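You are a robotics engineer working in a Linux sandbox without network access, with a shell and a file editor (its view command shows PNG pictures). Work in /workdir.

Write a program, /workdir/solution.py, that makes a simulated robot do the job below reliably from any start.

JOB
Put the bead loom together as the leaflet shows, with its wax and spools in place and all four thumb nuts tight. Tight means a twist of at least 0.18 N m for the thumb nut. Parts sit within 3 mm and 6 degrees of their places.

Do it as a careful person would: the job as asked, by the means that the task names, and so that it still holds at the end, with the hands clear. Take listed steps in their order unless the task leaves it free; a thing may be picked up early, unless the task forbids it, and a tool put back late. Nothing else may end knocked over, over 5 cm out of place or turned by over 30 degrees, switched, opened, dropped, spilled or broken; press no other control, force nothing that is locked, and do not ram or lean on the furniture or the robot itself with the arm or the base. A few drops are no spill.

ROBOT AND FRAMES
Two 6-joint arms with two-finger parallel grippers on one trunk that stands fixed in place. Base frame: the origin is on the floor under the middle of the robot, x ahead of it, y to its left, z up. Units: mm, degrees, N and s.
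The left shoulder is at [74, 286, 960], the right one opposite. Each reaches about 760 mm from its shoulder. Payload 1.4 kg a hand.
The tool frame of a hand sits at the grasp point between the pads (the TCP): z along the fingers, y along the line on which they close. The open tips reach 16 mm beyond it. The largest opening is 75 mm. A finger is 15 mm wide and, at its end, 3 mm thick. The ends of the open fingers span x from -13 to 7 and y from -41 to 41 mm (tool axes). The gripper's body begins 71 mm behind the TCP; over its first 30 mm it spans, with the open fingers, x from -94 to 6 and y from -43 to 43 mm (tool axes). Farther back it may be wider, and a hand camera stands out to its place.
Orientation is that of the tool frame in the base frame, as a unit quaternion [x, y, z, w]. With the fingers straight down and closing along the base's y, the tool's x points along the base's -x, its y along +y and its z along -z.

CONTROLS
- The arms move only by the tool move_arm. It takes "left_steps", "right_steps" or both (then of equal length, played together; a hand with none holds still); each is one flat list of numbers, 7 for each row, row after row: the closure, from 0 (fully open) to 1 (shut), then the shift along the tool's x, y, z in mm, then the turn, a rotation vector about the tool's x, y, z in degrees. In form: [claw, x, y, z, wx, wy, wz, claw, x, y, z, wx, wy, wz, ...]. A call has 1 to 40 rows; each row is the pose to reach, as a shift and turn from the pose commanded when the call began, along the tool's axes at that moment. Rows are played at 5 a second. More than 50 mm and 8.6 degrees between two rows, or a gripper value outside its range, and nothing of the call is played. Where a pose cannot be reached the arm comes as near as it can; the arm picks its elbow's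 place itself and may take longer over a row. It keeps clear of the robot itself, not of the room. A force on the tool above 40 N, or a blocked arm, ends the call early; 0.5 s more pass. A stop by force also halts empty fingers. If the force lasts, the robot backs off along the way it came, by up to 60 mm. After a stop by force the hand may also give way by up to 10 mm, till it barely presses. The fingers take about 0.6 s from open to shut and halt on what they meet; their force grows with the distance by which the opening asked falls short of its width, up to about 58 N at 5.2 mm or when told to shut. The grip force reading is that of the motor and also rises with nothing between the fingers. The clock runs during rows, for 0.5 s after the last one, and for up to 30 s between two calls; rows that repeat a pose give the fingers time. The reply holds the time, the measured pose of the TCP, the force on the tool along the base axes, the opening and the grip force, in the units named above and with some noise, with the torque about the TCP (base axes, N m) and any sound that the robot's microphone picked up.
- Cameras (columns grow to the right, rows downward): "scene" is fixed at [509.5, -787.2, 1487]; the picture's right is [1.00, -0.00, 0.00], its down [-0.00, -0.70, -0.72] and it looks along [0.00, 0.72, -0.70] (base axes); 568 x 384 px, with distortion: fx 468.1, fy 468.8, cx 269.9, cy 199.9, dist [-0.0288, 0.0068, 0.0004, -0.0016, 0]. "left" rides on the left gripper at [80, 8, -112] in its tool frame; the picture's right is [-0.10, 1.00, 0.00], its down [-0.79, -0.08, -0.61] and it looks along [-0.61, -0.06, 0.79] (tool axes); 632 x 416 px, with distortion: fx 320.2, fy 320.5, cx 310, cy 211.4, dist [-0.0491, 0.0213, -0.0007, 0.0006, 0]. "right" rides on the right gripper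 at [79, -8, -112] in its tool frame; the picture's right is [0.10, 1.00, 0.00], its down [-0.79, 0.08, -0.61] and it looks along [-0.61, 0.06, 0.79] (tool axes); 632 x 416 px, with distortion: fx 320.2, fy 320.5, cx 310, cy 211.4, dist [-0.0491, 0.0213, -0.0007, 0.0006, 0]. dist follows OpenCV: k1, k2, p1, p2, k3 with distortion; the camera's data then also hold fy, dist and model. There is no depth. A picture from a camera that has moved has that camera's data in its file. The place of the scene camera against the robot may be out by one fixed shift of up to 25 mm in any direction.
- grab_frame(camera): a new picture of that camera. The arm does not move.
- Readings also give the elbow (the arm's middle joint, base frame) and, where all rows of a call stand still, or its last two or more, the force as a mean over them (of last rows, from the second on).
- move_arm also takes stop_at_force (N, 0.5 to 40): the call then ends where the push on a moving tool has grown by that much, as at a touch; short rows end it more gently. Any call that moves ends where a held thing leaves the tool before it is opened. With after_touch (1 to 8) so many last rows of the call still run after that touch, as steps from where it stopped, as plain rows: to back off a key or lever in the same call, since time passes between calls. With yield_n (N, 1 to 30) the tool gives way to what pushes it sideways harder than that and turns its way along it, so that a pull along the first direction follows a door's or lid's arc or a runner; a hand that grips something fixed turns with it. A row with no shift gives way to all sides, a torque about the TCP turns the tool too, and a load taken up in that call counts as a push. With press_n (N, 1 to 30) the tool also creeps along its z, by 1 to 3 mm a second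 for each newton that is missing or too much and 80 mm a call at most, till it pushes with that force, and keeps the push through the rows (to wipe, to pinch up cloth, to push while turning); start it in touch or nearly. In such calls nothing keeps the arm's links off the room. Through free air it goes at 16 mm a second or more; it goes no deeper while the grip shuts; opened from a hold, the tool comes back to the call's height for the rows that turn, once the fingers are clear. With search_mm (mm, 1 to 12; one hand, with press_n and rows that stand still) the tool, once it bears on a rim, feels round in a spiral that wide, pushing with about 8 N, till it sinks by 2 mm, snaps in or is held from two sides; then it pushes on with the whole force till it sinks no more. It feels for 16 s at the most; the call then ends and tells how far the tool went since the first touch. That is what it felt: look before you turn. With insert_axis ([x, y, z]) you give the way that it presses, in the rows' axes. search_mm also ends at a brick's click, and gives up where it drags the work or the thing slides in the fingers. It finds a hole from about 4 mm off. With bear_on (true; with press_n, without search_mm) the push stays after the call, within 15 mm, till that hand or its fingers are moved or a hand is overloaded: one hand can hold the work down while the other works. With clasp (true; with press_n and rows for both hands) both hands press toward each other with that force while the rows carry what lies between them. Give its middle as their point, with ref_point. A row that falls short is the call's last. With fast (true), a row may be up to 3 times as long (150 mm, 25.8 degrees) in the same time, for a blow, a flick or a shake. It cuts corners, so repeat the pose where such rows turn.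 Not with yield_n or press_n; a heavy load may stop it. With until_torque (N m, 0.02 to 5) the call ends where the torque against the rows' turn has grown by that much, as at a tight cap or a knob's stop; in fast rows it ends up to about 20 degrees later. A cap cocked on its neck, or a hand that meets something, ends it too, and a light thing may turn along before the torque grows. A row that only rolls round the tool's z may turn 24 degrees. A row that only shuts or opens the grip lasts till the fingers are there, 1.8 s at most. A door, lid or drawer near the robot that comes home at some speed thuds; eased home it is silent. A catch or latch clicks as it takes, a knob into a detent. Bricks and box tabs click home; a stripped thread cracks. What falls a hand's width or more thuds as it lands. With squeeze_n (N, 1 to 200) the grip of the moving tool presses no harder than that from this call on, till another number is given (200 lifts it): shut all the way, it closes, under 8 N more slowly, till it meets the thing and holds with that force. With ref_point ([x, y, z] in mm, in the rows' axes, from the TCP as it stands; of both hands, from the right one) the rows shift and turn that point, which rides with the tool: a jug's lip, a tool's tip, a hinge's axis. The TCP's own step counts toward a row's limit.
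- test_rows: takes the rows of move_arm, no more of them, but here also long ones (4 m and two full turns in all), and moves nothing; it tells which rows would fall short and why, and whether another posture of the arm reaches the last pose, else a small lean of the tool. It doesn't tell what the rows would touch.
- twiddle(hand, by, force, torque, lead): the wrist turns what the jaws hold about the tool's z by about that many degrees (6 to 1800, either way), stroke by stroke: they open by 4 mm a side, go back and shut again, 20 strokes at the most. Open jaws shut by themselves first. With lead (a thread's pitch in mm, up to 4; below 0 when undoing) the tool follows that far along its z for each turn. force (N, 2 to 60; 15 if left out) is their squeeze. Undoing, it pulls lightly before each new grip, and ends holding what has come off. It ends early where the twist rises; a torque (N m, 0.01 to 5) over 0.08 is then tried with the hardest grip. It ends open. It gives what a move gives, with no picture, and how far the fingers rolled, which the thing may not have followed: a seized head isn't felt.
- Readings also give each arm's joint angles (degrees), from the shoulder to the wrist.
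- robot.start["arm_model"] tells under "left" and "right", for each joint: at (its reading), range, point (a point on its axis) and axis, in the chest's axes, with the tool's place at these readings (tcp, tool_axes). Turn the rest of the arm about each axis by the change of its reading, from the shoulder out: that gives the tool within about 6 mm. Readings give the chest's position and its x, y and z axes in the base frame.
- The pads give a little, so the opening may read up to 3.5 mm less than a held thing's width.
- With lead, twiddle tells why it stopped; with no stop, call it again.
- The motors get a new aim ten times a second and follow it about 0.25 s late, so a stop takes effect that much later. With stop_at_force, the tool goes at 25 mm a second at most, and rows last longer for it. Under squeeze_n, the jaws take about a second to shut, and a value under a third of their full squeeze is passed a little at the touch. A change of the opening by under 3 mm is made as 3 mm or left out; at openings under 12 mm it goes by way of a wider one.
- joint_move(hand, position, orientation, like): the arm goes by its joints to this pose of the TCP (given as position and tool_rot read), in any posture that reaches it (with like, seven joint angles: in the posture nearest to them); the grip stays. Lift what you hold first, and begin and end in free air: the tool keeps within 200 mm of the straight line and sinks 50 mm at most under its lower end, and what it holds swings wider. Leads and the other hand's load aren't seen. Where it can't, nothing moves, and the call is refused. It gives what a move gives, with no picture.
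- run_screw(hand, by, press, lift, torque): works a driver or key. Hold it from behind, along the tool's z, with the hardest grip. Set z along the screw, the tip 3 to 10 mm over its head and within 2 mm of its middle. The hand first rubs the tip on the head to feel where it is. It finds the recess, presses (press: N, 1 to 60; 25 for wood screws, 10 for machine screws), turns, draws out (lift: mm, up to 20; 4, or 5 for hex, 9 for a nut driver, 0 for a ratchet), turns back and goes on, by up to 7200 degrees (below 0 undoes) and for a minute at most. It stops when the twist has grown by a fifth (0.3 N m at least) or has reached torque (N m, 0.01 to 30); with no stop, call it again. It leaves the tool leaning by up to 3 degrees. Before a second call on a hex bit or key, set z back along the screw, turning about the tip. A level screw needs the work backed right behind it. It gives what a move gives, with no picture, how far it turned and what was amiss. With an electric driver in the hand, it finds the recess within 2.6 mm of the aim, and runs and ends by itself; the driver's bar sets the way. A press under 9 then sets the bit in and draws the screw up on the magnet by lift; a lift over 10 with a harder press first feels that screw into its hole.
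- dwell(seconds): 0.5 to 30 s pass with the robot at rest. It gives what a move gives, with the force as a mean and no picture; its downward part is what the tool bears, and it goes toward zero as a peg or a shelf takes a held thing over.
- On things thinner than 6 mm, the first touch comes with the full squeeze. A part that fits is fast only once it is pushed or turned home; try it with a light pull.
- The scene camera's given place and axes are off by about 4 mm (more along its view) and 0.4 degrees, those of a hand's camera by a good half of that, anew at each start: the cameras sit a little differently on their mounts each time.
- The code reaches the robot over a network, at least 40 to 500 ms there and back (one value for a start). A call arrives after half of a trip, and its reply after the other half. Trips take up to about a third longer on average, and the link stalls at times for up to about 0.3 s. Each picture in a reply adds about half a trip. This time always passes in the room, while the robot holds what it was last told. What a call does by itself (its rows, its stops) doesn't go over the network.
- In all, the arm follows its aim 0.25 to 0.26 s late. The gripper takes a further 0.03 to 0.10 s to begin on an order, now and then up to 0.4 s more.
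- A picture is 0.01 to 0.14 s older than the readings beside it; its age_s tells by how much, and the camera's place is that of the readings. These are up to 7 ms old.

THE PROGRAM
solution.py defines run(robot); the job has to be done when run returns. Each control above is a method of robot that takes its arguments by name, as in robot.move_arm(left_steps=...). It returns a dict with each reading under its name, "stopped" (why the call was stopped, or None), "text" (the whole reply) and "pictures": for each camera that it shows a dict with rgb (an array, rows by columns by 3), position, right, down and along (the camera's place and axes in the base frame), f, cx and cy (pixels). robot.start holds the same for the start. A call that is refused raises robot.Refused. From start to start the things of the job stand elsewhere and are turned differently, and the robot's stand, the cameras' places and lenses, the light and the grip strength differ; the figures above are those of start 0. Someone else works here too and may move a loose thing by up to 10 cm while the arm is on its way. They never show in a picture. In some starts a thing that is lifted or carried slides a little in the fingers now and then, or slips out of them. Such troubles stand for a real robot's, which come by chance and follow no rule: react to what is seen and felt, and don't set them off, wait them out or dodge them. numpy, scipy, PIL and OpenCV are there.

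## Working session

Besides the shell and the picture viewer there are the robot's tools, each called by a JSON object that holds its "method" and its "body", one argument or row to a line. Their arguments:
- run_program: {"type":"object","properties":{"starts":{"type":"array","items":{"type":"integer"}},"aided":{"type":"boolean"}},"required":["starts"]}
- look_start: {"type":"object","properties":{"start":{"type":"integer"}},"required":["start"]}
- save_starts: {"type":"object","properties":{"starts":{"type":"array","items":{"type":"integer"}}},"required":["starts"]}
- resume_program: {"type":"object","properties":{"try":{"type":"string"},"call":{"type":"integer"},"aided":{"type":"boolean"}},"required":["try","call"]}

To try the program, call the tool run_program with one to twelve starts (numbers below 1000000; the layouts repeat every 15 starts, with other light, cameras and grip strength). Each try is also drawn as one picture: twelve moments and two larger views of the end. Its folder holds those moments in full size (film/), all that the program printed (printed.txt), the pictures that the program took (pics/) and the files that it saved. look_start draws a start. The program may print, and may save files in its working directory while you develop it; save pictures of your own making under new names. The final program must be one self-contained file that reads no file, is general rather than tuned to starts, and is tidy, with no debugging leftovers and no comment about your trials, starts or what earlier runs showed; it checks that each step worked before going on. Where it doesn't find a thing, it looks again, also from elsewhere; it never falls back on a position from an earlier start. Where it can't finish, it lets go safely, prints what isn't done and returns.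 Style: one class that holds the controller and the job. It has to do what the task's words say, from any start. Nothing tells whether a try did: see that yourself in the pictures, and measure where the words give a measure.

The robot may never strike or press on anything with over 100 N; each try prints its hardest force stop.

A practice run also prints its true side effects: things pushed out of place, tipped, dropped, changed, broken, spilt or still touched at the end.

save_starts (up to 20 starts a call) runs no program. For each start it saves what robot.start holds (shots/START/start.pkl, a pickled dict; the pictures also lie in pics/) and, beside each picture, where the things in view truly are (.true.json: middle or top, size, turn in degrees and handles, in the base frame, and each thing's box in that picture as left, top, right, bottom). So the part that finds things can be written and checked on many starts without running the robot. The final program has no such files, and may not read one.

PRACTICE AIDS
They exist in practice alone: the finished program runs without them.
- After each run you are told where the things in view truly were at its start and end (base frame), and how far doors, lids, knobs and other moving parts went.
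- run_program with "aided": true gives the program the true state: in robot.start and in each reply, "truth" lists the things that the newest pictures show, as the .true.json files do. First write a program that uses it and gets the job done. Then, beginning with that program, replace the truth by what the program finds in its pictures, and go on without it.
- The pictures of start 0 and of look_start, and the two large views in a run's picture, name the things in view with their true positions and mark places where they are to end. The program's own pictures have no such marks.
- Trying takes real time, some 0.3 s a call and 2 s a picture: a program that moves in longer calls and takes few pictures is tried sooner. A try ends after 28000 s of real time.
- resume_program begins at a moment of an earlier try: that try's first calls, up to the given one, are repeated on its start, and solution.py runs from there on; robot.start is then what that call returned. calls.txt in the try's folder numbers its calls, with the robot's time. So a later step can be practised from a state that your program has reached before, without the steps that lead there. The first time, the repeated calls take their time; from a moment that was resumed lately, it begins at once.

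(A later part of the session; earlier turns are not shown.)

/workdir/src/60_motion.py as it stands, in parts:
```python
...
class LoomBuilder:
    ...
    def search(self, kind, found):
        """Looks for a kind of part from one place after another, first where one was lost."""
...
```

{"method": "run_program", "body": {
  "starts": [132,133,134,135,137,138,145,153],
  "aided": true
}}

```text
start 132: the program ran to its end; ended at 1528 s after 772 calls; force stops 0; side effects: none; picture: runs/059_start132/film.png
truly, at the start (base frame, mm): loom bed middle [452.0, 73.0, 784.0], turned -91.0 degrees; thread wax middle [318.0, 72.0, 750.0], turned -132.0 degrees; warp spool middle [377.0, -181.0, 760.0], turned 79.0 degrees; loom side middle [632.0, 291.0, 763.0], turned 83.0 degrees; warp roller middle [479.0, 357.0, 763.0], turned -92.0 degrees; comb bar middle [409.0, -380.0, 749.0], turned 98.0 degrees; warp spool middle [308.0, -261.0, 760.0], turned -69.0 degrees; loom side middle [597.0, -27.0, 763.0], turned -101.0 degrees; warp roller middle [477.0, 297.0, 763.0], turned -92.0 degrees; comb bar middle [498.0, -235.0, 749.0], turned -128.0 degrees; thumb nut middle [295.0, -145.0, 748.0], turned 24.0 degrees; thumb nut middle [573.0, 161.0, 748.0], turned -103.0 degrees; thumb nut middle [335.0, 143.0, 748.0], turned -112.0 degrees; thumb nut middle [380.0, -267.0, 748.0], turned -118.0 degrees; roller rest middle [478.0, 328.0, 753.0], turned -92.0 degrees
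truly, at the end (base frame, mm): loom bed middle [451.0, 73.0, 784.0], turned -92.0 degrees; thread wax middle [451.0, 73.0, 768.0], turned -138.0 degrees; warp spool middle [452.0, 122.0, 778.0], turned 118.0 degrees; loom side middle [402.0, 74.0, 781.0], turned 89.0 degrees; warp roller middle [450.0, -45.0, 789.0], turned -91.0 degrees; comb bar middle [450.0, -6.0, 813.0], turned 88.0 degrees; warp spool middle [450.0, 24.0, 778.0], turned 129.0 degrees; loom side middle [502.0, 72.0, 781.0], turned -92.0 degrees; warp roller middle [456.0, 190.0, 789.0], turned -91.0 degrees; comb bar middle [453.0, 152.0, 813.0], turned -92.0 degrees; thumb nut middle [399.0, -6.0, 824.0], turned 65.0 degrees; thumb nut middle [503.0, 151.0, 824.0], turned -139.0 degrees; thumb nut middle [403.0, 154.0, 824.0], turned 33.0 degrees; thumb nut middle [499.0, -9.0, 824.0], turned -54.0 degrees; roller rest middle [476.0, 326.0, 753.0], turned -92.0 degrees
Setback: the spool stands elsewhere.
The loom is assembled.
real time 2187 cpu 160

start 133: the program ran to its end; ended at 1275 s after 792 calls; force stops 0; side effects: none; picture: runs/059_start133/film.png
truly, at the start (base frame, mm): loom bed middle [360.0, -210.0, 784.0], turned -90.0 degrees; thread wax middle [258.0, -475.0, 750.0], turned 11.0 degrees; warp spool middle [385.0, -558.0, 760.0], turned -30.0 degrees; loom side middle [537.0, -26.0, 763.0], turned 91.0 degrees; warp roller middle [298.0, 121.0, 763.0], turned -100.0 degrees; comb bar middle [397.0, -447.0, 749.0], turned 64.0 degrees; warp spool middle [255.0, -571.0, 760.0], turned 71.0 degrees; loom side middle [520.0, -321.0, 763.0], turned -94.0 degrees; warp roller middle [287.0, 62.0, 763.0], turned -100.0 degrees; comb bar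 middle [485.0, -563.0, 749.0], turned 177.0 degrees; thumb nut middle [241.0, -224.0, 748.0], turned -4.0 degrees; thumb nut middle [209.0, -410.0, 748.0], turned 148.0 degrees; thumb nut middle [217.0, -278.0, 748.0], turned 119.0 degrees; thumb nut middle [241.0, -148.0, 748.0], turned -104.0 degrees; roller rest middle [293.0, 93.0, 753.0], turned -100.0 degrees
truly, at the end (base frame, mm): loom bed middle [360.0, -210.0, 784.0], turned -90.0 degrees; thread wax middle [359.0, -210.0, 768.0], turned -67.0 degrees; warp spool middle [360.0, -161.0, 778.0], turned -131.0 degrees; loom side middle [310.0, -209.0, 781.0], turned 90.0 degrees; warp roller middle [360.0, -91.0, 789.0], turned -91.0 degrees; comb bar middle [359.0, -290.0, 813.0], turned 90.0 degrees; warp spool middle [359.0, -260.0, 778.0], turned -80.0 degrees; loom side middle [409.0, -210.0, 781.0], turned 90.0 degrees; warp roller middle [359.0, -328.0, 789.0], turned -90.0 degrees; comb bar middle [361.0, -129.0, 813.0], turned -90.0 degrees; thumb nut middle [409.0, -290.0, 824.0], turned -143.0 degrees; thumb nut middle [309.0, -290.0, 824.0], turned -104.0 degrees; thumb nut middle [310.0, -130.0, 824.0], turned 169.0 degrees; thumb nut middle [410.0, -130.0, 824.0], turned 106.0 degrees; roller rest middle [292.0, 88.0, 753.0], turned -101.0 degrees
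[255 446s]   LOWER FAILED
[622 1012s]   LOWER FAILED
[632 1027s]   LOWER FAILED
[645 1045s]   LOWER FAILED
[655 1060s]   LOWER FAILED
[665 1074s]   LOWER FAILED
[675 1089s]   LOWER FAILED
Setback: the nut doesn't go into its place.
The loom is assembled.
real time 2100 cpu 169

start 134: the program ran to its end; ended at 1351 s after 737 calls; force stops 0; side effects: none; picture: runs/059_start134/film.png
truly, at the start (base frame, mm): loom bed middle [455.0, 70.0, 784.0], turned -81.0 degrees; thread wax middle [551.0, -235.0, 750.0], turned 178.0 degrees; warp spool middle [357.0, -370.0, 760.0], turned -14.0 degrees; loom side middle [667.0, 314.0, 763.0], turned -95.0 degrees; warp roller middle [465.0, 362.0, 763.0], turned -92.0 degrees; comb bar middle [485.0, -183.0, 749.0], turned -93.0 degrees; warp spool middle [359.0, -283.0, 760.0], turned 103.0 degrees; loom side middle [645.0, -144.0, 763.0], turned -99.0 degrees; warp roller middle [464.0, 302.0, 763.0], turned -92.0 degrees; comb bar middle [550.0, -355.0, 749.0], turned 88.0 degrees; thumb nut middle [649.0, 30.0, 748.0], turned 119.0 degrees; thumb nut middle [310.0, 95.0, 748.0], turned -70.0 degrees; thumb nut middle [321.0, -184.0, 748.0], turned -107.0 degrees; thumb nut middle [307.0, -75.0, 748.0], turned -114.0 degrees; roller rest middle [464.0, 333.0, 753.0], turned -92.0 degrees
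truly, at the end (base frame, mm): loom bed middle [453.0, 70.0, 784.0], turned -81.0 degrees; thread wax middle [454.0, 71.0, 768.0], turned -142.0 degrees; warp spool middle [462.0, 22.0, 778.0], turned -131.0 degrees; loom side middle [503.0, 78.0, 781.0], turned 99.0 degrees; warp roller middle [474.0, -45.0, 789.0], turned -81.0 degrees; comb bar middle [467.0, -8.0, 813.0], turned -81.0 degrees; warp spool middle [446.0, 119.0, 778.0], turned 84.0 degrees; loom side middle [404.0, 63.0, 781.0], turned -81.0 degrees; warp roller middle [435.0, 186.0, 789.0], turned -81.0 degrees; comb bar middle [441.0, 149.0, 813.0], turned 99.0 degrees; thumb nut middle [490.0, 157.0, 824.0], turned 90.0 degrees; thumb nut middle [391.0, 141.0, 824.0], turned 76.0 degrees; thumb nut middle [417.0, -17.0, 824.0], turned -78.0 degrees; thumb nut middle [516.0, 0.0, 824.0], turned -98.0 degrees; roller rest middle [464.0, 333.0, 753.0], turned -92.0 degrees
The loom is assembled.
real time 1947 cpu 142

start 135: the program ran to its end; ended at 1739 s after 787 calls; force stops 0; side effects: none; picture: runs/059_start135/film.png
truly, at the start (base frame, mm): loom bed middle [443.0, -31.0, 784.0], turned -47.0 degrees; thread wax middle [547.0, -338.0, 750.0], turned -149.0 degrees; warp spool middle [621.0, -196.0, 760.0], turned -11.0 degrees; loom side middle [507.0, 104.0, 763.0], turned 126.0 degrees; warp roller middle [222.0, 193.0, 763.0], turned -70.0 degrees; comb bar middle [729.0, -364.0, 749.0], turned -179.0 degrees; warp spool middle [603.0, -286.0, 760.0], turned -105.0 degrees; loom side middle [540.0, 189.0, 763.0], turned -46.0 degrees; warp roller middle [243.0, 136.0, 763.0], turned -70.0 degrees; comb bar middle [671.0, -89.0, 749.0], turned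 -132.0 degrees; thumb nut middle [299.0, -42.0, 748.0], turned -47.0 degrees; thumb nut middle [310.0, -118.0, 748.0], turned 111.0 degrees; thumb nut middle [448.0, -235.0, 748.0], turned 70.0 degrees; thumb nut middle [760.0, -183.0, 748.0], turned -40.0 degrees; roller rest middle [232.0, 165.0, 753.0], turned -70.0 degrees
truly, at the end (base frame, mm): loom bed middle [444.0, -29.0, 784.0], turned -48.0 degrees; thread wax middle [444.0, -30.0, 768.0], turned -113.0 degrees; warp spool middle [477.0, -66.0, 778.0], turned 18.0 degrees; loom side middle [407.0, -64.0, 781.0], turned 132.0 degrees; warp roller middle [365.0, 56.0, 789.0], turned -47.0 degrees; comb bar middle [498.0, -89.0, 813.0], turned -48.0 degrees; warp spool middle [411.0, 6.0, 778.0], turned -68.0 degrees; loom side middle [481.0, 4.0, 781.0], turned -48.0 degrees; warp roller middle [524.0, -117.0, 789.0], turned -48.0 degrees; comb bar middle [391.0, 29.0, 813.0], turned -47.0 degrees; thumb nut middle [427.0, 63.0, 824.0], turned 104.0 degrees; thumb nut middle [353.0, -4.0, 824.0], turned -72.0 degrees; thumb nut middle [461.0, -122.0, 824.0], turned -133.0 degrees; thumb nut middle [490.0, -41.0, 766.0], turned 87.0 degrees; sealed bead pot middle [389.0, 615.0, 779.0], turned -45.0 degrees; sealed bead pot middle [459.0, 559.0, 779.0], turned -45.0 degrees
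Setback: the comb has slid too far in the fingers.
[149] move_arm stopped in row 8 (left hand): the held thing left the tool; the commanded pose is now the measured one ['stopped in row 8 (left hand): 
Setback: stopped in row 8 (left hand): the held thing left the tool.
Setback: the nut has slid too far in the fingers.
Setback: the nut has slid too far in the fingers.
Setback: the nut isn't where it was.
[687 1423s]   LOWER FAILED
[703 1450s]   NOTE looked again nut 6 0.22
Setback: the nut doesn't sit in its place.
Setback: a nut can't be reached.
Setback: a nut can't be reached.
Setback: a nut can't be reached.
Setback: a nut can't be reached.
Setback: a nut can't be reached.
Setback: a nut can't be reached.
Setback: a nut can't be reached.
Setback: a nut can't be reached.
Setback: a nut can't be reached.
Giving up: a nut can't be reached.
Not done: 1 x nut not in place; 1 x nut not tight.
real time 2270 cpu 334

start 137: the program ran to its end; ended at 1550 s after 785 calls; force stops 0; side effects: none; picture: runs/059_start137/film.png
truly, at the start (base frame, mm): loom bed middle [453.0, -17.0, 784.0], turned -41.0 degrees; thread wax middle [652.0, -390.0, 750.0], turned 45.0 degrees; warp spool middle [653.0, -100.0, 760.0], turned -63.0 degrees; loom side middle [560.0, 146.0, 763.0], turned 139.0 degrees; warp roller middle [266.0, 207.0, 763.0], turned -39.0 degrees; comb bar middle [706.0, -283.0, 749.0], turned -24.0 degrees; warp spool middle [571.0, -333.0, 760.0], turned 131.0 degrees; loom side middle [620.0, 7.0, 763.0], turned -44.0 degrees; warp roller middle [313.0, 170.0, 763.0], turned -39.0 degrees; comb bar middle [675.0, -223.0, 749.0], turned -45.0 degrees; thumb nut middle [515.0, -228.0, 748.0], turned 165.0 degrees; thumb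 nut middle [563.0, -256.0, 748.0], turned -68.0 degrees; thumb nut middle [471.0, 145.0, 748.0], turned 71.0 degrees; thumb nut middle [634.0, -342.0, 748.0], turned 143.0 degrees; roller rest middle [289.0, 189.0, 753.0], turned -39.0 degrees
truly, at the end (base frame, mm): loom bed middle [452.0, -18.0, 784.0], turned -42.0 degrees; thread wax middle [453.0, -18.0, 768.0], turned 87.0 degrees; warp spool middle [489.0, -50.0, 778.0], turned -68.0 degrees; loom side middle [420.0, -56.0, 781.0], turned 138.0 degrees; warp roller middle [365.0, 60.0, 789.0], turned -42.0 degrees; comb bar middle [513.0, -71.0, 813.0], turned -42.0 degrees; warp spool middle [416.0, 15.0, 778.0], turned 174.0 degrees; loom side middle [486.0, 19.0, 781.0], turned -42.0 degrees; warp roller middle [541.0, -96.0, 789.0], turned -42.0 degrees; comb bar middle [393.0, 36.0, 813.0], turned -41.0 degrees; thumb nut middle [479.0, -109.0, 824.0], turned 148.0 degrees; thumb nut middle [359.0, -2.0, 824.0], turned -65.0 degrees; thumb nut middle [426.0, 73.0, 824.0], turned 33.0 degrees; thumb nut middle [545.0, -34.0, 824.0], turned 146.0 degrees; sealed bead pot middle [389.0, 615.0, 779.0], turned -45.0 degrees; sealed bead pot middle [460.0, 559.0, 779.0], turned -45.0 degrees
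The loom is assembled.
real time 2299 cpu 145

start 138: the program ran to its end; ended at 1570 s after 809 calls; force stops 0; side effects: none; picture: runs/059_start138/film.png
truly, at the start (base frame, mm): loom bed middle [462.0, 23.0, 784.0], turned 132.0 degrees; thread wax middle [494.0, -273.0, 750.0], turned -11.0 degrees; warp spool middle [313.0, -128.0, 760.0], turned 122.0 degrees; loom side middle [444.0, 217.0, 763.0], turned 144.0 degrees; warp roller middle [207.0, 233.0, 763.0], turned -57.0 degrees; comb bar middle [593.0, -210.0, 749.0], turned -35.0 degrees; warp spool middle [720.0, -208.0, 760.0], turned 71.0 degrees; loom side middle [660.0, -16.0, 763.0], turned -44.0 degrees; warp roller middle [240.0, 183.0, 763.0], turned -57.0 degrees; comb bar middle [650.0, -416.0, 749.0], turned -120.0 degrees; thumb nut middle [293.0, 16.0, 748.0], turned 124.0 degrees; thumb nut middle [287.0, -76.0, 748.0], turned 44.0 degrees; thumb nut middle [337.0, -21.0, 748.0], turned 59.0 degrees; thumb nut middle [373.0, -59.0, 748.0], turned 96.0 degrees; roller rest middle [223.0, 209.0, 753.0], turned -57.0 degrees; leaflet middle [677.0, 254.0, 873.0], turned -54.0 degrees
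truly, at the end (base frame, mm): loom bed middle [463.0, 23.0, 784.0], turned 131.0 degrees; thread wax middle [463.0, 23.0, 768.0], turned 22.0 degrees; warp spool middle [431.0, 60.0, 778.0], turned 146.0 degrees; loom side middle [427.0, -10.0, 781.0], turned 131.0 degrees; warp roller middle [386.0, 111.0, 789.0], turned -49.0 degrees; comb bar middle [411.0, 84.0, 813.0], turned -49.0 degrees; warp spool middle [496.0, -14.0, 778.0], turned 69.0 degrees; loom side middle [502.0, 55.0, 781.0], turned -49.0 degrees; warp roller middle [541.0, -66.0, 789.0], turned -49.0 degrees; comb bar middle [516.0, -37.0, 813.0], turned -49.0 degrees; thumb nut middle [449.0, 116.0, 824.0], turned 75.0 degrees; thumb nut middle [478.0, -70.0, 824.0], turned -148.0 degrees; thumb nut middle [373.0, 50.0, 824.0], turned -144.0 degrees; thumb nut middle [554.0, -5.0, 824.0], turned 46.0 degrees; sealed bead pot middle [354.0, 651.0, 779.0], turned -45.0 degrees; sealed bead pot middle [424.0, 594.0, 779.0], turned -45.0 degrees
Setback: the wax isn't where it was.
The loom is assembled.
real time 2278 cpu 170

start 145: the program ran to its end; ended at 1405 s after 810 calls; force stops 0; side effects: none; picture: runs/059_start145/film.png
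truly, at the start (base frame, mm): loom bed middle [423.0, 48.0, 784.0], turned -46.0 degrees; thread wax middle [468.0, -243.0, 750.0], turned 130.0 degrees; warp spool middle [483.0, -170.0, 760.0], turned 139.0 degrees; loom side middle [373.0, 300.0, 763.0], turned -60.0 degrees; warp roller middle [206.0, 214.0, 763.0], turned -52.0 degrees; comb bar middle [638.0, -69.0, 749.0], turned 27.0 degrees; warp spool middle [530.0, -261.0, 760.0], turned -78.0 degrees; loom side middle [620.0, 71.0, 763.0], turned 139.0 degrees; warp roller middle [243.0, 167.0, 763.0], turned -52.0 degrees; comb bar middle [599.0, -356.0, 749.0], turned -77.0 degrees; thumb nut middle [388.0, -68.0, 748.0], turned 41.0 degrees; thumb nut middle [264.0, -7.0, 748.0], turned 65.0 degrees; thumb nut middle [316.0, -100.0, 748.0], turned 18.0 degrees; thumb nut middle [582.0, -155.0, 748.0], turned 14.0 degrees; roller rest middle [224.0, 191.0, 753.0], turned -52.0 degrees
truly, at the end (base frame, mm): loom bed middle [424.0, 50.0, 784.0], turned -47.0 degrees; thread wax middle [423.0, 50.0, 768.0], turned 167.0 degrees; warp spool middle [457.0, 14.0, 778.0], turned 177.0 degrees; loom side middle [388.0, 15.0, 781.0], turned -47.0 degrees; warp roller middle [505.0, -37.0, 789.0], turned -47.0 degrees; comb bar middle [370.0, 108.0, 813.0], turned 133.0 degrees; warp spool middle [390.0, 85.0, 778.0], turned -42.0 degrees; loom side middle [461.0, 83.0, 781.0], turned 133.0 degrees; warp roller middle [344.0, 135.0, 789.0], turned -47.0 degrees; comb bar middle [478.0, -10.0, 813.0], turned -47.0 degrees; thumb nut middle [333.0, 74.0, 824.0], turned 42.0 degrees; thumb nut middle [406.0, 142.0, 824.0], turned -14.0 degrees; thumb nut middle [442.0, -43.0, 824.0], turned 23.0 degrees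; thumb nut middle [515.0, 25.0, 824.0], turned 26.0 degrees; sealed bead pot middle [389.0, 629.0, 779.0], turned -45.0 degrees; sealed bead pot middle [318.0, 686.0, 779.0], turned -45.0 degrees
[268 509s]   LOWER FAILED
The loom is assembled.
real time 2177 cpu 180

start 153: the program ran to its end; ended at 1493 s after 815 calls; force stops 0; side effects: none; picture: runs/059_start153/film.png
truly, at the start (base frame, mm): loom bed middle [462.0, 23.0, 784.0], turned 132.0 degrees; thread wax middle [494.0, -273.0, 750.0], turned -11.0 degrees; warp spool middle [313.0, -128.0, 760.0], turned 122.0 degrees; loom side middle [444.0, 217.0, 763.0], turned 144.0 degrees; warp roller middle [207.0, 233.0, 763.0], turned -57.0 degrees; comb bar middle [593.0, -210.0, 749.0], turned -35.0 degrees; warp spool middle [720.0, -208.0, 760.0], turned 71.0 degrees; loom side middle [660.0, -16.0, 763.0], turned -44.0 degrees; warp roller middle [240.0, 183.0, 763.0], turned -57.0 degrees; comb bar middle [650.0, -416.0, 749.0], turned -120.0 degrees; thumb nut middle [293.0, 16.0, 748.0], turned 124.0 degrees; thumb nut middle [287.0, -76.0, 748.0], turned 44.0 degrees; thumb nut middle [337.0, -21.0, 748.0], turned 59.0 degrees; thumb nut middle [373.0, -59.0, 748.0], turned 96.0 degrees; roller rest middle [223.0, 209.0, 753.0], turned -57.0 degrees
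truly, at the end (base frame, mm): loom bed middle [463.0, 23.0, 784.0], turned 131.0 degrees; thread wax middle [464.0, 22.0, 768.0], turned 24.0 degrees; warp spool middle [431.0, 60.0, 778.0], turned 145.0 degrees; loom side middle [427.0, -10.0, 781.0], turned 131.0 degrees; warp roller middle [541.0, -66.0, 789.0], turned -49.0 degrees; comb bar middle [516.0, -37.0, 813.0], turned -49.0 degrees; warp spool middle [495.0, -15.0, 778.0], turned 70.0 degrees; loom side middle [501.0, 55.0, 781.0], turned -49.0 degrees; warp roller middle [387.0, 111.0, 789.0], turned -49.0 degrees; comb bar middle [411.0, 84.0, 813.0], turned -49.0 degrees; thumb nut middle [478.0, -71.0, 824.0], turned 55.0 degrees; thumb nut middle [373.0, 51.0, 824.0], turned -146.0 degrees; thumb nut middle [554.0, -5.0, 824.0], turned 47.0 degrees; sealed bead pot middle [354.0, 651.0, 779.0], turned -45.0 degrees; sealed bead pot middle [424.0, 594.0, 779.0], turned -45.0 degrees; roller rest middle [223.0, 209.0, 753.0], turned -57.0 degrees
[158 300s]   NOTE looked again side 4 0.71
[505] move_arm stopped in row 7 (left hand): the held thing left the tool; the commanded pose is now the measured one ['stopped in row 7 (left hand): 
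The loom is assembled.
real time 2375 cpu 184
```

```bash
cd /workdir; awk '/^\[(5[6-9][0-9]|6[0-9][0-9]|70[0-4]) /||/^Setback/' runs/059_start135/trace.txt | grep -v "stroke\|CHECKPOINT" | tail -n +4 | head -62 | sed -E 's/ F \[[^]]*\]//; s/\.0([],])/\1/g; s/ +/ /g' | cut -c1-170
```

```text
Setback: the nut has slid too far in the fingers.
[562 1153s] reached in 2 bed61 res81 nut63 err [-0.2 -0.2 0.4] elbow 83
[570 1168s] reached in 2 bed58 res81 nut67 err [ 0.1 2.1 -0.8] elbow 83
[578 1183s] reached in 2 bed58 res81 nut67 err [-0.6 -0.5 -0.4] elbow 83
[585 1196s] reached in 1 bed58 res81 nut67 err [ 0.3 -0.2 1.8] elbow 82
[592 1210s] reached in 1 bed57 res80 nut68 err [ 0.2 -0.5 1.1] elbow 83
[599 1224s] reached in 1 bed57 res81 nut69 err [ 0.3 -0.7 1. ] elbow 83
[606 1238s] reached in 1 bed56 res80 nut69 err [ 0.7 -0. 1.5] elbow 83
[613 1252s] reached in 1 bed57 res81 nut69 err [-0.3 -0.2 0.5] elbow 83
[620 1266s] reached in 1 bed56 res80 nut66 err [ 0.5 -0.9 1.6] elbow 83
[627 1279s] reached in 1 bed58 res79 nut67 err [0.1 1. 0.7] elbow 83
[632 1288s] reached in 1 bed57 res80 nut69 err [-0.9 0.5 1.3] elbow 83
[637 1296s] tightened 2240.0 ([427, 63, 824], 104, 0) PAST SEAT 30.0 bed [([444, -29, 784], -48, 0)]
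[637 1296s] TAKE nut right cost 1.8 lean 26 grip [-7. 0. 23.] askew at [ 555. -285. 740.] -> seat [80. 50.] true ([555, -279, 754], -56, 90)
Setback: the nut isn't where it was.
[642 1312s] settled in 2
[642 1312s] SEARCH nut [([427, 63, 824], 104, 0), ([353, -4, 824], -72, 0), ([461, -122, 824], -133, 0), ([555, -279, 754], -56, 90)]
[664 1378s] searched [(0, [558, -279, 740], 0, np.float64(0.5))] [([427, 63, 824], 104, 0), ([353, -4, 824], -72, 0), ([461, -122, 824], -133, 0), ([555, -279, 754], -56,
[664 1378s] TAKE nut right cost 1.8 lean 26 grip [-7. 0. 23.] askew at [ 558. -279. 740.] -> seat [80. 50.] true ([555, -279, 754], -56, 90)
[668 1388s] settled in 2
[671 1393s] reached in 2 bed54 nut22! err [1.8 0.3 1.5] elbow 87
[674 1397s] load 0.42/107 in hand [-1.4 0.2 -1.8 -0. -5.3 -0. ] rel [ 178.5 -132.6 -44.7] a4.8 bed 0.51 ([551, -279, 791], -57, 91)
[674 1397s] taken, width 26.0 ([551, -279, 791], -57, 91)
[676 1402s] load 0.44/107 in hand [ 0. 0.3 -2.3 -0. -6.9 -0. ] rel [-0. 2.8 32.6] a1.9 bed 0.65 ([532, -58, 871], -62, 95)
[678 1409s] settled in 2
[679 1409s] load 0.40/107 in hand [ 0.4 0.3 -2.3 -0.1 -7.3 -0. ] rel [-0.3 1.5 20.2] a0.5 bed 0.64 ([531, -58, 859], -63, 97)
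[680 1412s] down shake 0.0 [-0.3 -1.5 12. ] a0.2 ([528, -59, 851], -64, 98)
[681 1413s] down shake 0.0 [-0.2 0.5 8.8] a0.4 ([530, -59, 847], -64, 97)
[682 1414s] down shake 0.0 [0.8 0.8 5.9] a0.4 ([530, -58, 844], -63, 97)
[683 1416s] down shake 0.0 [-0.3 0.3 3.5] a0.4 ([529, -59, 842], -63, 97)
[684 1417s] down shake 0.0 [-0.4 0.4 3.5] a0.5 ([529, -59, 842], -63, 97)
[685 1419s] down shake 0.925 [-1.8 0.4 2.8] a0.7 ([530, -59, 842], -63, 97)
[686 1419s] load 0.37/106 in hand [ 0.6 0.3 -2.3 -0. -7.4 -0. ] rel [-0.2 1. 3.5] a1.0 bed 0.63 ([530, -59, 842], -63, 97)
[687 1423s] down shake 1.05 [0.4 1.2 3.4] a1.2 ([530, -59, 842], -63, 97)
[687 1423s] LOWER FAILED
[689 1426s] load 0.43/107 in hand [ 0.7 0.3 -2.5 0.1 -7.7 0. ] rel [ 0.3 0.1 23.2] a1.0 bed 0.65 ([530, -60, 862], -63, 97)
[691 1429s] load 0.39/106 in hand [ 0.9 0.4 -2.6 0.1 -7.9 0. ] rel [ 0. -0.3 18.7] a0.2 bed 0.65 ([529, -60, 857], -64, 98)
[692 1432s] down shake 0.0 [-0.3 0.7 14.5] a0.1 ([530, -59, 854], -65, 98)
[693 1434s] down shake 0.0 [ 0.3 -0.9 8.3] a0.2 ([529, -60, 847], -65, 98)
[694 1435s] down shake 0.0 [-1.2 -2.1 0.2] a0.4 ([528, -61, 839], -65, 99)
[697 1438s] seat nut False 0.04/127 [-0.6 -0.8 1.1] a0.3
[703 1450s] NOTE looked again nut 6 0.22
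[703 1450s] released bed64 res82 ([490, -41, 766], 87, 180) bed [([444, -29, 784], -48, 0)]
Setback: the nut doesn't sit in its place.
[703 1450s] SEARCH nut [([427, 63, 824], 104, 0), ([353, -4, 824], -72, 0), ([461, -122, 824], -133, 0), ([490, -41, 766], 87, 180)]
Setback: a nut can't be reached.
Setback: a nut can't be reached.
Setback: a nut can't be reached.
Setback: a nut can't be reached.
Setback: a nut can't be reached.
Setback: a nut can't be reached.
Setback: a nut can't be reached.
Setback: a nut can't be reached.
Setback: a nut can't be reached.
```

```bash
cd /workdir; awk '/^\[(60[0-9]|6[1-4][0-9]|6[5-7][05]) /' runs/059_start133/trace.txt | grep -v "stroke\|CHECKPOINT" | sed -E 's/ F \[[^]]*\]//; s/\.0([],])/\1/g; s/ +/ /g' | cut -c1-150 | head -44; grep "released" runs/059_start133/trace.txt | tail -1
```

```text
[601 978s] tightened 2244.0 ([309, -290, 824], -104, 0) PAST SEAT 29.0 bed [([360, -210, 784], -90, 0)]
[601 978s] TAKE nut right cost 3.2 lean 32 grip [-8. 0. 22.] askew at [ 243. -148. 740.] -> seat [-80. 50.] true ([241, -148, 748], -104, 0)
[607 989s] reached in 2 bed65 res82 nut72 err [-0.6 -0.1 -0.5] elbow 151
[610 992s] load 0.79/92 in hand [-0.9 0. 1.4 -0. 1.2 0. ] rel [ 19.2 -173. -40.1] a1.6 bed 0.64 ([237, -149, 791], -103, 0)
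[610 992s] taken, width 25.8 ([237, -149, 791], -103, 0)
[612 997s] load 0.80/93 in hand [-1. 0.1 1.5 0.1 1.4 -0. ] rel [-0.6 -4.4 32.6] a0.8 bed 0.60 ([406, -128, 863], -169, 1)
[614 1000s] load 0.81/93 in hand [-1.1 0.1 1.5 0.1 1.4 -0. ] rel [ 0.6 -2.7 16. ] a0.5 bed 0.61 ([408, -129, 846], -170, 1)
[616 1003s] load 0.81/93 in hand [-1.2 0.1 1.5 0.1 1.5 -0. ] rel [ 0.9 -1.1 17. ] a0.4 bed 0.60 ([409, -130, 847], -170, 1)
[617 1005s] down shake 0.0 [-0.6 2.6 12.3] a0.2 ([413, -128, 842], -170, 2)
[618 1006s] down shake 0.0 [-0.7 -0.4 7.2] a0.3 ([411, -129, 837], -170, 2)
[619 1007s] down shake 0.0 [0.2 1.1 5.9] a0.5 ([411, -129, 836], -170, 1)
[620 1009s] down shake 0.925 [-1.7 0.9 6. ] a1.0 ([411, -129, 836], -169, 2)
[621 1009s] load 0.77/90 in hand [-2.4 -0. 1.9 -0.2 5.3 0. ] rel [0.1 0.5 6. ] a2.7 bed 0.62 ([411, -129, 836], -169, 2)
[622 1012s] down shake 1.05 [-0.6 0.8 6.1] a1.1 ([411, -129, 836], -168, 1)
[622 1012s] LOWER FAILED
[624 1014s] load 0.74/90 in hand [-3.9 -0.1 2.5 -0.3 7.9 0.1] rel [ 1.4 -1.5 22.9] a2.1 bed 0.61 ([410, -129, 852], -168, 2)
[626 1017s] load 0.73/90 in hand [-4.1 -0.2 2.6 -0.4 8. 0.1] rel [-1. -1. 17.8] a0.2 bed 0.64 ([411, -127, 847], -168, 1)
[627 1019s] down shake 0.0 [ 0.3 1.8 13.7] a0.3 ([413, -128, 843], -168, 1)
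[628 1020s] down shake 0.0 [ 0.2 -0.1 8.8] a0.3 ([412, -128, 838], -168, 1)
[629 1021s] down shake 0.0 [-0.9 2.8 7.4] a0.9 ([414, -127, 837], -168, 2)
[630 1023s] down shake 0.925 [-1.9 3.4 7.4] a1.7 ([415, -126, 837], -168, 2)
[631 1023s] load 0.75/90 in hand [-4.2 -0.2 2.6 -0.5 8.1 0.1] rel [-1.6 3.7 7.3] a1.7 bed 0.62 ([415, -126, 837], -168, 2)
[632 1027s] down shake 1.05 [-1.4 3.6 7.7] a2.3 ([415, -126, 837], -168, 3)
[632 1027s] LOWER FAILED
[634 1028s] load 0.74/89 in hand [-4.3 -0.2 2.7 -0.6 8.2 0.1] rel [ 0.4 0.9 22.3] a2.1 bed 0.63 ([414, -128, 852], -168, 3)
[636 1031s] load 0.73/89 in hand [-4.3 -0.2 2.7 -0.6 8.1 0.1] rel [-0.1 -0. 18.1] a0.4 bed 0.63 ([413, -127, 847], -168, 1)
[637 1033s] down shake 0.0 [-0.6 1.3 13. ] a0.4 ([414, -126, 842], -168, 1)
[638 1034s] down shake 0.0 [0.3 0.3 7.6] a0.3 ([413, -127, 837], -168, 1)
[639 1036s] down shake 0.0 [-1.7 3.8 7. ] a1.2 ([417, -125, 836], -168, 2)
[640 1038s] down shake 0.925 [-2.2 4.1 4.5] a1.9 ([416, -124, 834], -168, 3)
[641 1038s] load 0.74/86 in hand [-4.5 -0.2 2.8 -0.6 8.2 0.1] rel [-3.4 3.2 4.4] a1.9 bed 0.62 ([416, -124, 834], -168, 3)
[642 1040s] down shake 0.0 [-3.1 3.7 4.4] a2.4 ([417, -124, 833], -168, 3)
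[643 1042s] down shake 0.925 [-2.1 3.8 4. ] a2.8 ([417, -124, 833], -167, 3)
[644 1042s] load 0.75/87 in hand [-4.5 -0.2 2.8 -0.6 8.2 0.1] rel [-2.8 3.6 3.7] a2.9 bed 0.62 ([417, -124, 833], -167, 3)
[645 1045s] down shake 1.05 [-2.6 3.9 3.8] a3.0 ([417, -125, 833], -167, 4)
[645 1045s] LOWER FAILED
[647 1047s] load 0.74/90 in hand [-4.7 -0.2 2.8 -0.7 8.3 0.1] rel [-1.6 5.8 21.8] a2.6 bed 0.63 ([416, -127, 851], -167, 3)
[649 1050s] load 0.73/90 in hand [-4.8 -0.3 2.9 -0.7 8.3 0.1] rel [ 1.1 -0.7 16. ] a0.2 bed 0.63 ([410, -130, 845], -168, 1)
[650 1052s] down shake 0.0 [-0.5 1.5 10.4] a0.1 ([413, -128, 840], -168, 1)
[655 1060s] down shake 1.05 [-0.8 3.8 7.7] a2.3 ([414, -127, 837], -168, 3)
[655 1060s] LOWER FAILED
[660 1067s] down shake 0.0 [ 0.3 0.9 13. ] a0.1 ([413, -126, 842], -168, 1)
[665 1074s] down shake 1.05 [-0.9 3.1 7.9] a2.0 ([415, -125, 837], -168, 3)
[665 1074s] LOWER FAILED
[710 1140s]   released bed62 nut65 ([410.0, -130.0, 830.0], 145.0, 0) bed [([360.0, -210.0, 784.0], -90.0, 0)]
```

```bash
cd /workdir; cat > dev/z1.py <<'E'
import glob,re,numpy as np,pickle
rows=[];sup={}
for f in sorted(glob.glob('/workdir/runs/0[345]*/trace.txt')):
    cur=None
    for l in open(f):
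        m=re.search(r'TAKE ([a-z]+)(\S*) (\w+) cost (\S+) lean (\d+).*-> (seat|SPOT)',l)
        if m: cur=dict(kind=m[1]+m[2],hand=m[3],lean=int(m[5]),tries=[[]],run=f[14:-10],seat=m[6]=='seat')
        if not cur: continue
        m=re.search(r' load (\S+)/(\d+).*\(\[(.*?)\], \S+, (\d+)\)',l)
        if m: sup.setdefault(cur['kind'],[]).append((float(m[1]),int(m[4]),cur['run'],cur['lean']))
        if 'SET ASIDE' in l: cur['aside']=1
        m=re.search(r'down shake \S+ \[(.*?)\].*\(\[(.*?)\], ',l)
        if m and 'aside' not in cur: cur['tries'][-1].append(np.r_[np.array(m[1].split(),float),np.array(m[2].split(','),float)])
        if 'LOWER FAILED' in l: cur['tries'].append([])
        m=re.search(r'released.*?\(\[(.*?)\], ',l)
        if m and cur['kind']=='nut' and cur['seat'] and 'aside' not in cur:
            c=np.array(m[1].split(','),float)
            if abs(c[2]-830)<1.5:
                o=c[:2]-[60,300 if cur['hand']=='left' else -300]; o/=np.linalg.norm(o)
                for i,t in enumerate(cur['tries']):
                    a=[(round((d[3:5]-c[:2])@o,1),round((d[3:5]-c[:2])@[-o[1],o[0]],1),int(d[5]-830)) for d in t]
                    if a: rows.append((cur['lean'],i,i==len(cur['tries'])-1,cur['run'],a))
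            cur=None
for lo,hi in ((0,11),(11,60)):
    R=[r for r in rows if lo<=r[0]<hi]; print('lean',lo,len(R),'failed',sum(not r[2] for r in R))
    pre=np.array([[d for d in r[4] if d[2]>=8][-1:][0][:2] for r in R if r[1]==0 and r[4][0][2]>=8 and r[3]>='055']); print('  before contact (since 055)',len(pre),pre.mean(0).round(2),pre.std(0).round(2))
    for r in R:
        st=[d for d in r[4] if 5<=d[2]<=7]
        if len(st)>1 and r[1]<2: print('  ',r[:4],' '.join('%s,%s'%d[:2] for d in st))
for k,v in sup.items():
    a=np.array([x[0] for x in v if x[1]<30 or x[1]>150 or k[-1].isdigit()]); print(k,len(a),np.percentile(a,[0,.5,2,10,50]).round(2),[x[:2] for x in v if 30<=x[1]<=150 and k in('nut','wax','spool')][:9])
E
python3 dev/z1.py | cut -c1-170; grep -n -B3 -A22 "nut has slid" runs/059_start135/trace.txt | sed -E 's/ F \[[^]]*\]//; s/\.0([],])/\1/g; s/ +/ /g' | cut -c1-150 | grep -v "down shake\|stroke\|CHECKP" | head -30
```

```text
lean 0 229 failed 2
  before contact (since 055) 91 [ 0.63 -0.01] [1.11 1.08]
   (0, 0, True, '031_start28') -0.1,-2.0 -0.0,-1.0
   (8, 0, True, '031_start28') -0.1,-2.0 -0.1,-2.0
   (0, 0, True, '031_start32') 1.4,-1.4 1.4,-1.4
   (10, 0, True, '031_start32') 0.9,-0.4 1.3,0.5
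   (0, 0, True, '031_start33') 0.5,1.3 -0.4,0.9 -0.4,0.9
   (0, 0, True, '035_start30') -0.3,-1.4 -0.3,-1.4
   (10, 0, True, '042_start40') 0.9,0.4 0.9,0.4 0.9,0.4
   (0, 0, True, '043_start42') 1.5,-1.3 1.5,-1.3
   (0, 0, True, '043_start44') 0.6,1.3 0.6,1.3
   (0, 0, True, '043_start45') -0.7,0.7 0.0,1.4 0.0,1.4
   (0, 0, True, '043_start45') -0.6,-2.8 0.3,-2.2 0.3,-2.2
   (0, 0, True, '043_start46') 1.0,1.0 1.0,1.0
   (0, 0, True, '043_start46') -0.6,-1.3 0.4,-0.9
   (10, 0, True, '043_start47') 1.7,1.4 0.4,0.9
   (8, 0, True, '043_start49') 0.4,-1.4 0.0,0.0
   (0, 0, True, '043_start50') 1.0,-0.2 1.0,-0.2
   (0, 0, True, '043_start50') -0.3,-1.0 -0.3,-1.0
   (0, 0, True, '043_start51') 1.5,3.3 1.5,3.3
   (0, 0, True, '043_start51') 0.8,1.2 0.8,1.2
   (0, 0, True, '043_start52') 0.3,1.4 -0.5,0.9
   (0, 0, True, '043_start52') -0.9,-0.4 -0.9,-0.4
   (0, 0, True, '043_start53') -1.1,1.6 -0.3,2.2 -0.3,2.2
   (0, 0, True, '044_start54') 0.9,1.1 0.9,1.1
   (0, 0, True, '044_start55') 0.8,0.6 0.8,0.6 0.8,0.6
   (0, 0, True, '044_start56') -0.6,-0.8 -0.6,-0.8
   (0, 0, True, '044_start60') -0.5,1.3 -0.5,1.3
   (0, 0, True, '044_start60') -0.6,-2.8 -0.3,-1.4
   (0, 0, True, '044_start61') -0.6,1.9 0.7,1.3 0.7,1.3
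   (0, 0, True, '044_start61') -0.1,-2.0 -0.1,-2.0
   (0, 0, True, '044_start62') 1.7,1.1 1.7,1.1
   (0, 0, True, '044_start62') 0.0,-1.4 0.0,-1.4
   (0, 0, True, '044_start62') 1.7,1.4 0.4,0.9
   (0, 0, True, '044_start65') 1.0,-0.3 -0.3,-1.0 -0.3,-1.0
   (10, 0, True, '047_start100') 0.9,0.4 0.9,0.4
   (0, 0, True, '047_start101') 1.4,2.7 0.9,1.8
   (0, 0, True, '053_start66') 1.2,-0.8 1.2,-0.8
   (0, 0, True, '053_start67') -1.1,2.0 -1.1,2.0 -1.1,2.0
   (0, 0, True, '053_start67') 0.3,1.4 0.3,1.4
   (10, 0, True, '053_start68') 2.6,1.4 2.6,1.4
   (0, 0, True, '053_start68') -0.2,1.0 0.0,0.0
   (0, 0, True, '053_start68') 0.8,0.6 0.8,0.6
   (0, 0, True, '053_start69') -0.3,-1.4 -0.3,-1.4
   (10, 0, True, '053_start71') 2.0,-0.9 0.6,-0.8
   (0, 0, True, '053_start74') 0.4,-0.9 1.3,-0.5
   (0, 0, False, '053_start75') 1.0,-2.6 1.0,-2.6 1.0,-2.6 1.0,-2.6
   (0, 1, True, '053_start75') 0.6,-3.6 0.6,-3.6
   (10, 0, True, '053_start77') 0.8,1.8 0.8,1.8
   (0, 0, True, '055_start79') 1.2,-1.6 1.2,-1.6
   (0, 0, True, '055_start80') -0.3,-1.0 -0.3,-1.0
   (0, 0, True, '055_start81') 0.0,0.0 0.0,0.0
   (0, 0, True, '055_start82') 1.4,0.3 1.4,0.3
   (0, 0, True, '055_start82') 1.7,1.0 1.7,1.0
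   (0, 0, True, '055_start83') 2.5,2.6 1.7,1.4
   (0, 0, True, '055_start83') -0.3,2.2 -1.1,1.6
   (0, 0, True, '055_start84') -0.3,-1.4 -0.3,-1.4
   (0, 0, True, '055_start85') 0.8,0.6 0.8,0.6
   (0, 0, True, '055_start87') 1.5,-1.3 1.5,-1.3 1.5,-1.3
   (0, 0, True, '055_start88') 0.0,1.0 1.0,1.0
   (0, 0, True, '055_start90') 0.1,-2.2 0.5,-1.3
   (0, 0, True, '056_start117') 1.4,0.1 1.4,0.1
   (0, 0, True, '056_start89') -0.3,0.9 0.0,0.0
   (0, 0, False, '056_start91') 0.9,-2.9 0.9,-2.9 0.9,-2.9 0.9,-2.9
   (0, 0, True, '056_start91') -0.0,-1.0 0.0,0.0
   (0, 0, True, '056_start91') 0.9,0.4 0.9,0.4 0.9,0.4
   (0, 0, True, '056_start95') 0.6,0.8 0.0,0.0
   (0, 0, True, '056_start95') 1.2,0.8 1.2,0.8
   (0, 0, True, '056_start97') 0.9,0.5 0.9,0.5 0.0,0.0
   (0, 0, True, '059_start132') 2.2,-0.5 2.2,-0.5
   (0, 0, True, '059_start135') 0.5,-1.3 0.5,-1.3
   (0, 0, True, '059_start135') 1.1,-1.7 1.1,-1.7
   (0, 0, True, '059_start137') 2.8,1.4 2.8,1.4 2.1,2.1
   (0, 0, True, '059_start138') 0.4,-0.9 -0.9,-0.4
   (0, 0, True, '059_start145') 0.3,-1.4 0.3,-1.4
   (0, 0, True, '059_start153') -0.1,-2.2 1.3,-1.8
lean 11 103 failed 13
  before contact (since 055) 36 [0.54 0.11] [1.25 1.05]
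   (20, 0, True, '031_start20') -1.4,1.8 0.4,0.9 0.4,0.9
   (26, 0, True, '031_start25') -2.8,-0.5 -2.8,-0.5
   (20, 0, True, '031_start35') -2.2,-0.0 -1.3,-0.5 0.0,0.0
   (55, 0, False, '043_start45') 4.0,-0.9 3.1,-0.5 4.5,-0.1 4.0,-0.9
   (55, 1, False, '043_start45') 5.4,-0.5 5.4,-0.5 6.2,-1.0 4.5,-0.1
   (32, 0, True, '043_start47') 0.5,0.9 1.4,0.4 1.4,0.4
   (38, 0, False, '043_start49') 2.6,-1.5 5.3,-0.9 5.3,-0.9 5.3,-0.9
   (38, 1, False, '043_start49') 2.2,-0.2 2.2,-0.2 2.2,-0.2 2.2,-0.2
   (14, 0, True, '044_start56') 0.5,-0.9 0.5,-0.9 0.5,-0.9
   (55, 0, False, '044_start60') 5.8,0.4 5.8,0.4 5.8,0.4 4.5,-0.0
   (55, 1, False, '044_start60') 5.4,1.7 6.3,1.3 6.3,1.3 3.1,-0.5
   (32, 0, True, '044_start63') -0.5,-0.9 0.0,0.0 0.0,0.0
   (32, 0, True, '044_start64') -0.2,-2.2 0.3,-1.4 0.3,-1.4
   (20, 0, True, '044_start65') -1.8,-1.4 -0.4,-0.9
   (38, 0, True, '047_start100') 0.6,0.8 1.4,0.3 1.4,0.3
   (26, 0, True, '047_start100') -1.4,-0.2 -0.6,-0.8
   (20, 0, True, '053_start69') -0.0,2.2 0.4,1.3
   (32, 0, True, '053_start77') -0.4,1.4 -0.4,1.4 0.5,0.9
   (38, 0, True, '054_start75') 1.2,-1.6 1.2,-1.6 1.2,-1.6
   (32, 0, True, '055_start78') -0.5,-0.9 0.0,0.0
   (14, 0, True, '055_start86') -0.1,2.2 0.4,1.4
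   (20, 0, True, '056_start117') 1.4,0.3 1.4,0.3
   (26, 0, True, '056_start89') -0.6,0.8 0.3,1.4
   (32, 0, True, '056_start92') 0.5,0.9 0.5,0.9
   (32, 0, False, '056_start93') 1.9,1.2 1.9,1.2 1.9,1.2 1.4,0.3
   (32, 1, False, '056_start93') 1.9,1.2 1.9,1.2 1.4,0.3 1.4,0.3
   (32, 0, False, '056_start94') 0.9,-0.5 0.9,-0.5 0.9,-0.5 0.9,-0.5
   (32, 1, True, '056_start94') 1.7,-1.0 1.7,-1.0 1.7,-1.0
   (20, 0, True, '056_start97') 0.9,-0.5 0.9,-0.5
   (20, 0, False, '057_start96') 1.4,-1.4 2.8,-1.5 2.8,-1.5 2.8,-1.5
   (20, 1, False, '057_start96') 2.1,-0.7 2.1,-0.7 2.1,-0.7 2.1,-0.7
   (20, 0, True, '059_start132') 1.4,0.3 1.4,0.3
   (20, 0, True, '059_start132') 0.3,-0.9 0.3,-0.9 0.3,-0.9
   (26, 0, True, '059_start145') -2.0,-1.0 -1.2,-1.6
   (32, 0, True, '059_start153') -1.4,-0.3 -0.5,-0.9
wax 389 [0.11 0.14 0.2  0.6  0.73] []
spool 740 [0.32 0.34 0.4  0.59 0.71] [(0.41, 90)]
side 1104 [0.33 0.49 0.61 0.69 0.77] []
roller 571 [0.33 0.41 0.45 0.48 0.53] []
comb 689 [0.13 0.43 0.59 0.63 0.69] []
nut 1275 [0.12 0.41 0.51 0.61 0.69] [(0.42, 91), (0.44, 95), (0.4, 97), (0.37, 97), (0.43, 97), (0.39, 98)]
nut90 31 [0.2  0.21 0.24 0.32 0.64] []
nut180 76 [0.51 0.52 0.55 0.6  0.71] []
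nut50 39 [0.25 0.28 0.37 0.52 0.61] []
comb152 48 [0.28 0.28 0.28 0.36 0.67] []
spool90 76 [0.   0.08 0.24 0.51 0.72] []
wax90 59 [0.47 0.5  0.57 0.58 0.71] []
side90 60 [0.63 0.63 0.64 0.67 0.76] []
comb90 21 [0.39 0.4  0.41 0.47 0.6 ] []
198-[308 657s] load 0.55/105 in hand [-0.1 0. 0.4 0.2 -0.6 -0. ] rel [ -16.5 -245.9 36.1] a0.6 bed None ([758, -185, 784], -39, 1)
199-[308 657s] taken, width 25.6 ([758, -185, 784], -39, 1)
200-[310 662s] load 0.50/100 in hand [ 4.8 -0.3 5.6 0.9 -1.2 0. ] rel [ 4.1 -1.2 27.5] a1.7 bed 0.62 ([519, -259, 767], -6, 4)
201:Setback: the nut has slid too far in the fingers.
202-[312 670s] settled in 2
203-[312 670s] SET ASIDE right
204-[313 670s] load 0.63/96 in hand rel [ -3. 1.3 133. ] a8.3 bed 0.60 ([520, -261, 884], -6, 4)
205:Setback: the nut has slid too far in the fingers.
206-[313 670s] SET ASIDE right
207-[315 673s] load 0.61/96 in hand rel [ 2.1 -1. 31.3] a0.9 bed 0.57 ([542, -288, 793], -13, 5)
208-[317 677s] load 0.58/96 in hand rel [ 0.1 -0. 11.3] a0.2 bed 0.56 ([540, -290, 774], -14, 4)
211-[322 685s] released bed58 nut65 nut19! ([555, -279, 754], -56, 90) bed [([443, -31, 784], -47, 0)]
213-[322 685s] TAKE nut right cost 1.0 lean 0 grip [-3. 0. 22.] askew at [ 312. -118. 740.] -> seat [-80. -50.] true ([310, -118, 748], 111, 0)
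214-[328 701s] reached in 2 bed64 nut68 nut67 err [ 0.7 -1.3 0.7] elbow 122
215-[331 705s] load 0.67/101 in hand [ 2. 0.1 -0.3 0.2 0.5 0. ] rel [ 53.2 -107.1 -39.3] a0.8 bed 0.65 ([310, -118, 791], 114, 0)
216-[331 705s] taken, width 26.0 ([310, -118, 791], 114, 0)
217-[333 712s] load 0.67/102 in hand [ 1.9 0. -0.3 0. 1. 0. ] rel [-0.5 -1.4 35.7] a0.1 bed 0.61 ([350, -7, 867], -41, 1)
218-[335 716s] load 0.66/101 in hand [ 1.8 0.1 -0.3 0.1 1.3 0. ] rel [ 0.9 -0.8 16.3] a0.2 bed 0.60 ([352, -8, 848], -41, 1)
224-[343 726s] seat nut True 0.64/127 [ 0. 0.5 -1.1] a1.1
225-[343 726s] released bed63 nut64 nut59 ([352, -6, 830], -40, 0) bed [([443, -31, 784], -47, 0)]
227-[343 726s] TIGHTEN ([352, -6, 830], -40, 0)
```

```bash
cd /workdir; cat > dev/z2.py <<'E'
import glob,re,numpy as np
rel={};rea={};fails={};succ={}
for f in sorted(glob.glob('/workdir/runs/0[45]*/trace.txt')):
    cur=None
    for l in open(f):
        m=re.search(r'TAKE ([a-z]+)(\S*) (\w+) cost (\S+) lean (\d+).*-> (seat|SPOT)',l)
        if m: cur=dict(kind=m[1],fall=m[2],hand=m[3],lean=int(m[5]),tries=[[]],run=f[14:-10],seat=m[6]=='seat')
        if not cur: continue
        k=cur['kind']; S=[int(x) for x in re.findall(k[:3]+r'(\d+)',l.split('(')[0])]
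        if 'reached' in l and 'r' not in cur:
            cur['r']=1
            if not cur['fall']: rea.setdefault(k,[]).append((max(S,default=-1),cur['run']))
        if 'SET ASIDE' in l: cur['seat']=False
        m=re.search(r'down shake \S+ \[(.*?)\].*\(\[(.*?)\], ',l)
        if m and cur['seat']: cur['tries'][-1].append(np.array(m[2].split(','),float))
        if 'LOWER FAILED' in l: cur['tries'].append([])
        m=re.search(r'released.*?\(\[(.*?)\], \S+, (\d+)',l)
        if m:
            if not cur['seat'] and not cur['fall']: rel.setdefault(k,[]).append('/'.join(map(str,S))+('T'*(int(m[2])>20 and k!='roller')))
            if cur['seat']:
                c=np.array(m[1].split(','),float); o=c[:2]-[60,300 if cur['hand']=='left' else -300]; o/=np.linalg.norm(o)
                succ[k]=succ.get(k,0)+1
                for t in cur['tries'][:-1][:1]: fails.setdefault(k,[]).append('l%d:%.0f,%.0f,%.0f'%(cur['lean'],(t[-1]-c)[:2]@o,(t[-1]-c)[:2]@[-o[1],o[0]],t[-1][2]-c[2]))
            cur=None
for k in rel: print('set down',k,' '.join(rel[k]))
for k in rea: print('reach',k,len(rea[k]),[x[0] for x in sorted(rea[k])[:10]])
for k in fails: print('fails',k,succ[k],*fails[k])
E
python3 dev/z2.py | cut -c1-400
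```

```text
set down side 81 80 79 79 81 80 81
set down nut 61/68/70/70 71/64/67/72 53/73/66/66 65/73/71/75 63/70/55/66 72 64/67/72 60/67/72/73 70 63 65/19T
set down roller 65 68 67 63 62 33/56 57 66 67 66 65 66/63 67 67 65/65
set down comb 71 66 24/77 49T 75 74 53/69
reach comb 193 [37, 47, 47, 48, 62, 62, 63, 64, 64, 64]
reach wax 137 [45, 49, 50, 51, 55, 56, 58, 58, 58, 59]
reach spool 200 [56, 56, 58, 61, 62, 63, 64, 64, 64, 64]
reach side 214 [69, 69, 70, 71, 71, 71, 72, 72, 73, 73]
reach roller 187 [38, 39, 39, 40, 41, 41, 41, 41, 41, 42]
reach nut 333 [22, 50, 54, 55, 55, 56, 56, 58, 58, 58]
fails spool 164 l26:3,1,22 l0:-0,-2,22 l0:-0,2,22 l0:1,-2,22 l0:-0,-2,22 l0:2,-2,22 l0:-0,2,22 l0:0,-1,22 l0:-1,5,22 l0:1,-2,22
fails nut 287 l55:4,-1,7 l38:5,-1,7 l55:4,-0,7 l0:1,-3,6 l55:-6,-3,9 l38:104,17,13 l0:1,-3,7 l32:1,0,6 l32:1,-1,5 l20:-55,-22,71 l20:3,-1,7 l26:25,-36,76
fails comb 153 l44:3,-0,25 l14:2,1,24 l50:-0,1,23 l8:2,0,25 l26:1,1,24 l50:1,-2,23 l50:1,1,24 l8:1,-2,24 l14:1,0,24 l44:1,-1,22
fails roller 149 l8:2,5,12
fails wax 91 l0:0,0,0 l8:-1,-1,0
fails side 164 l14:-1,-4,70 l14:-1,1,70 l14:-0,2,70
```

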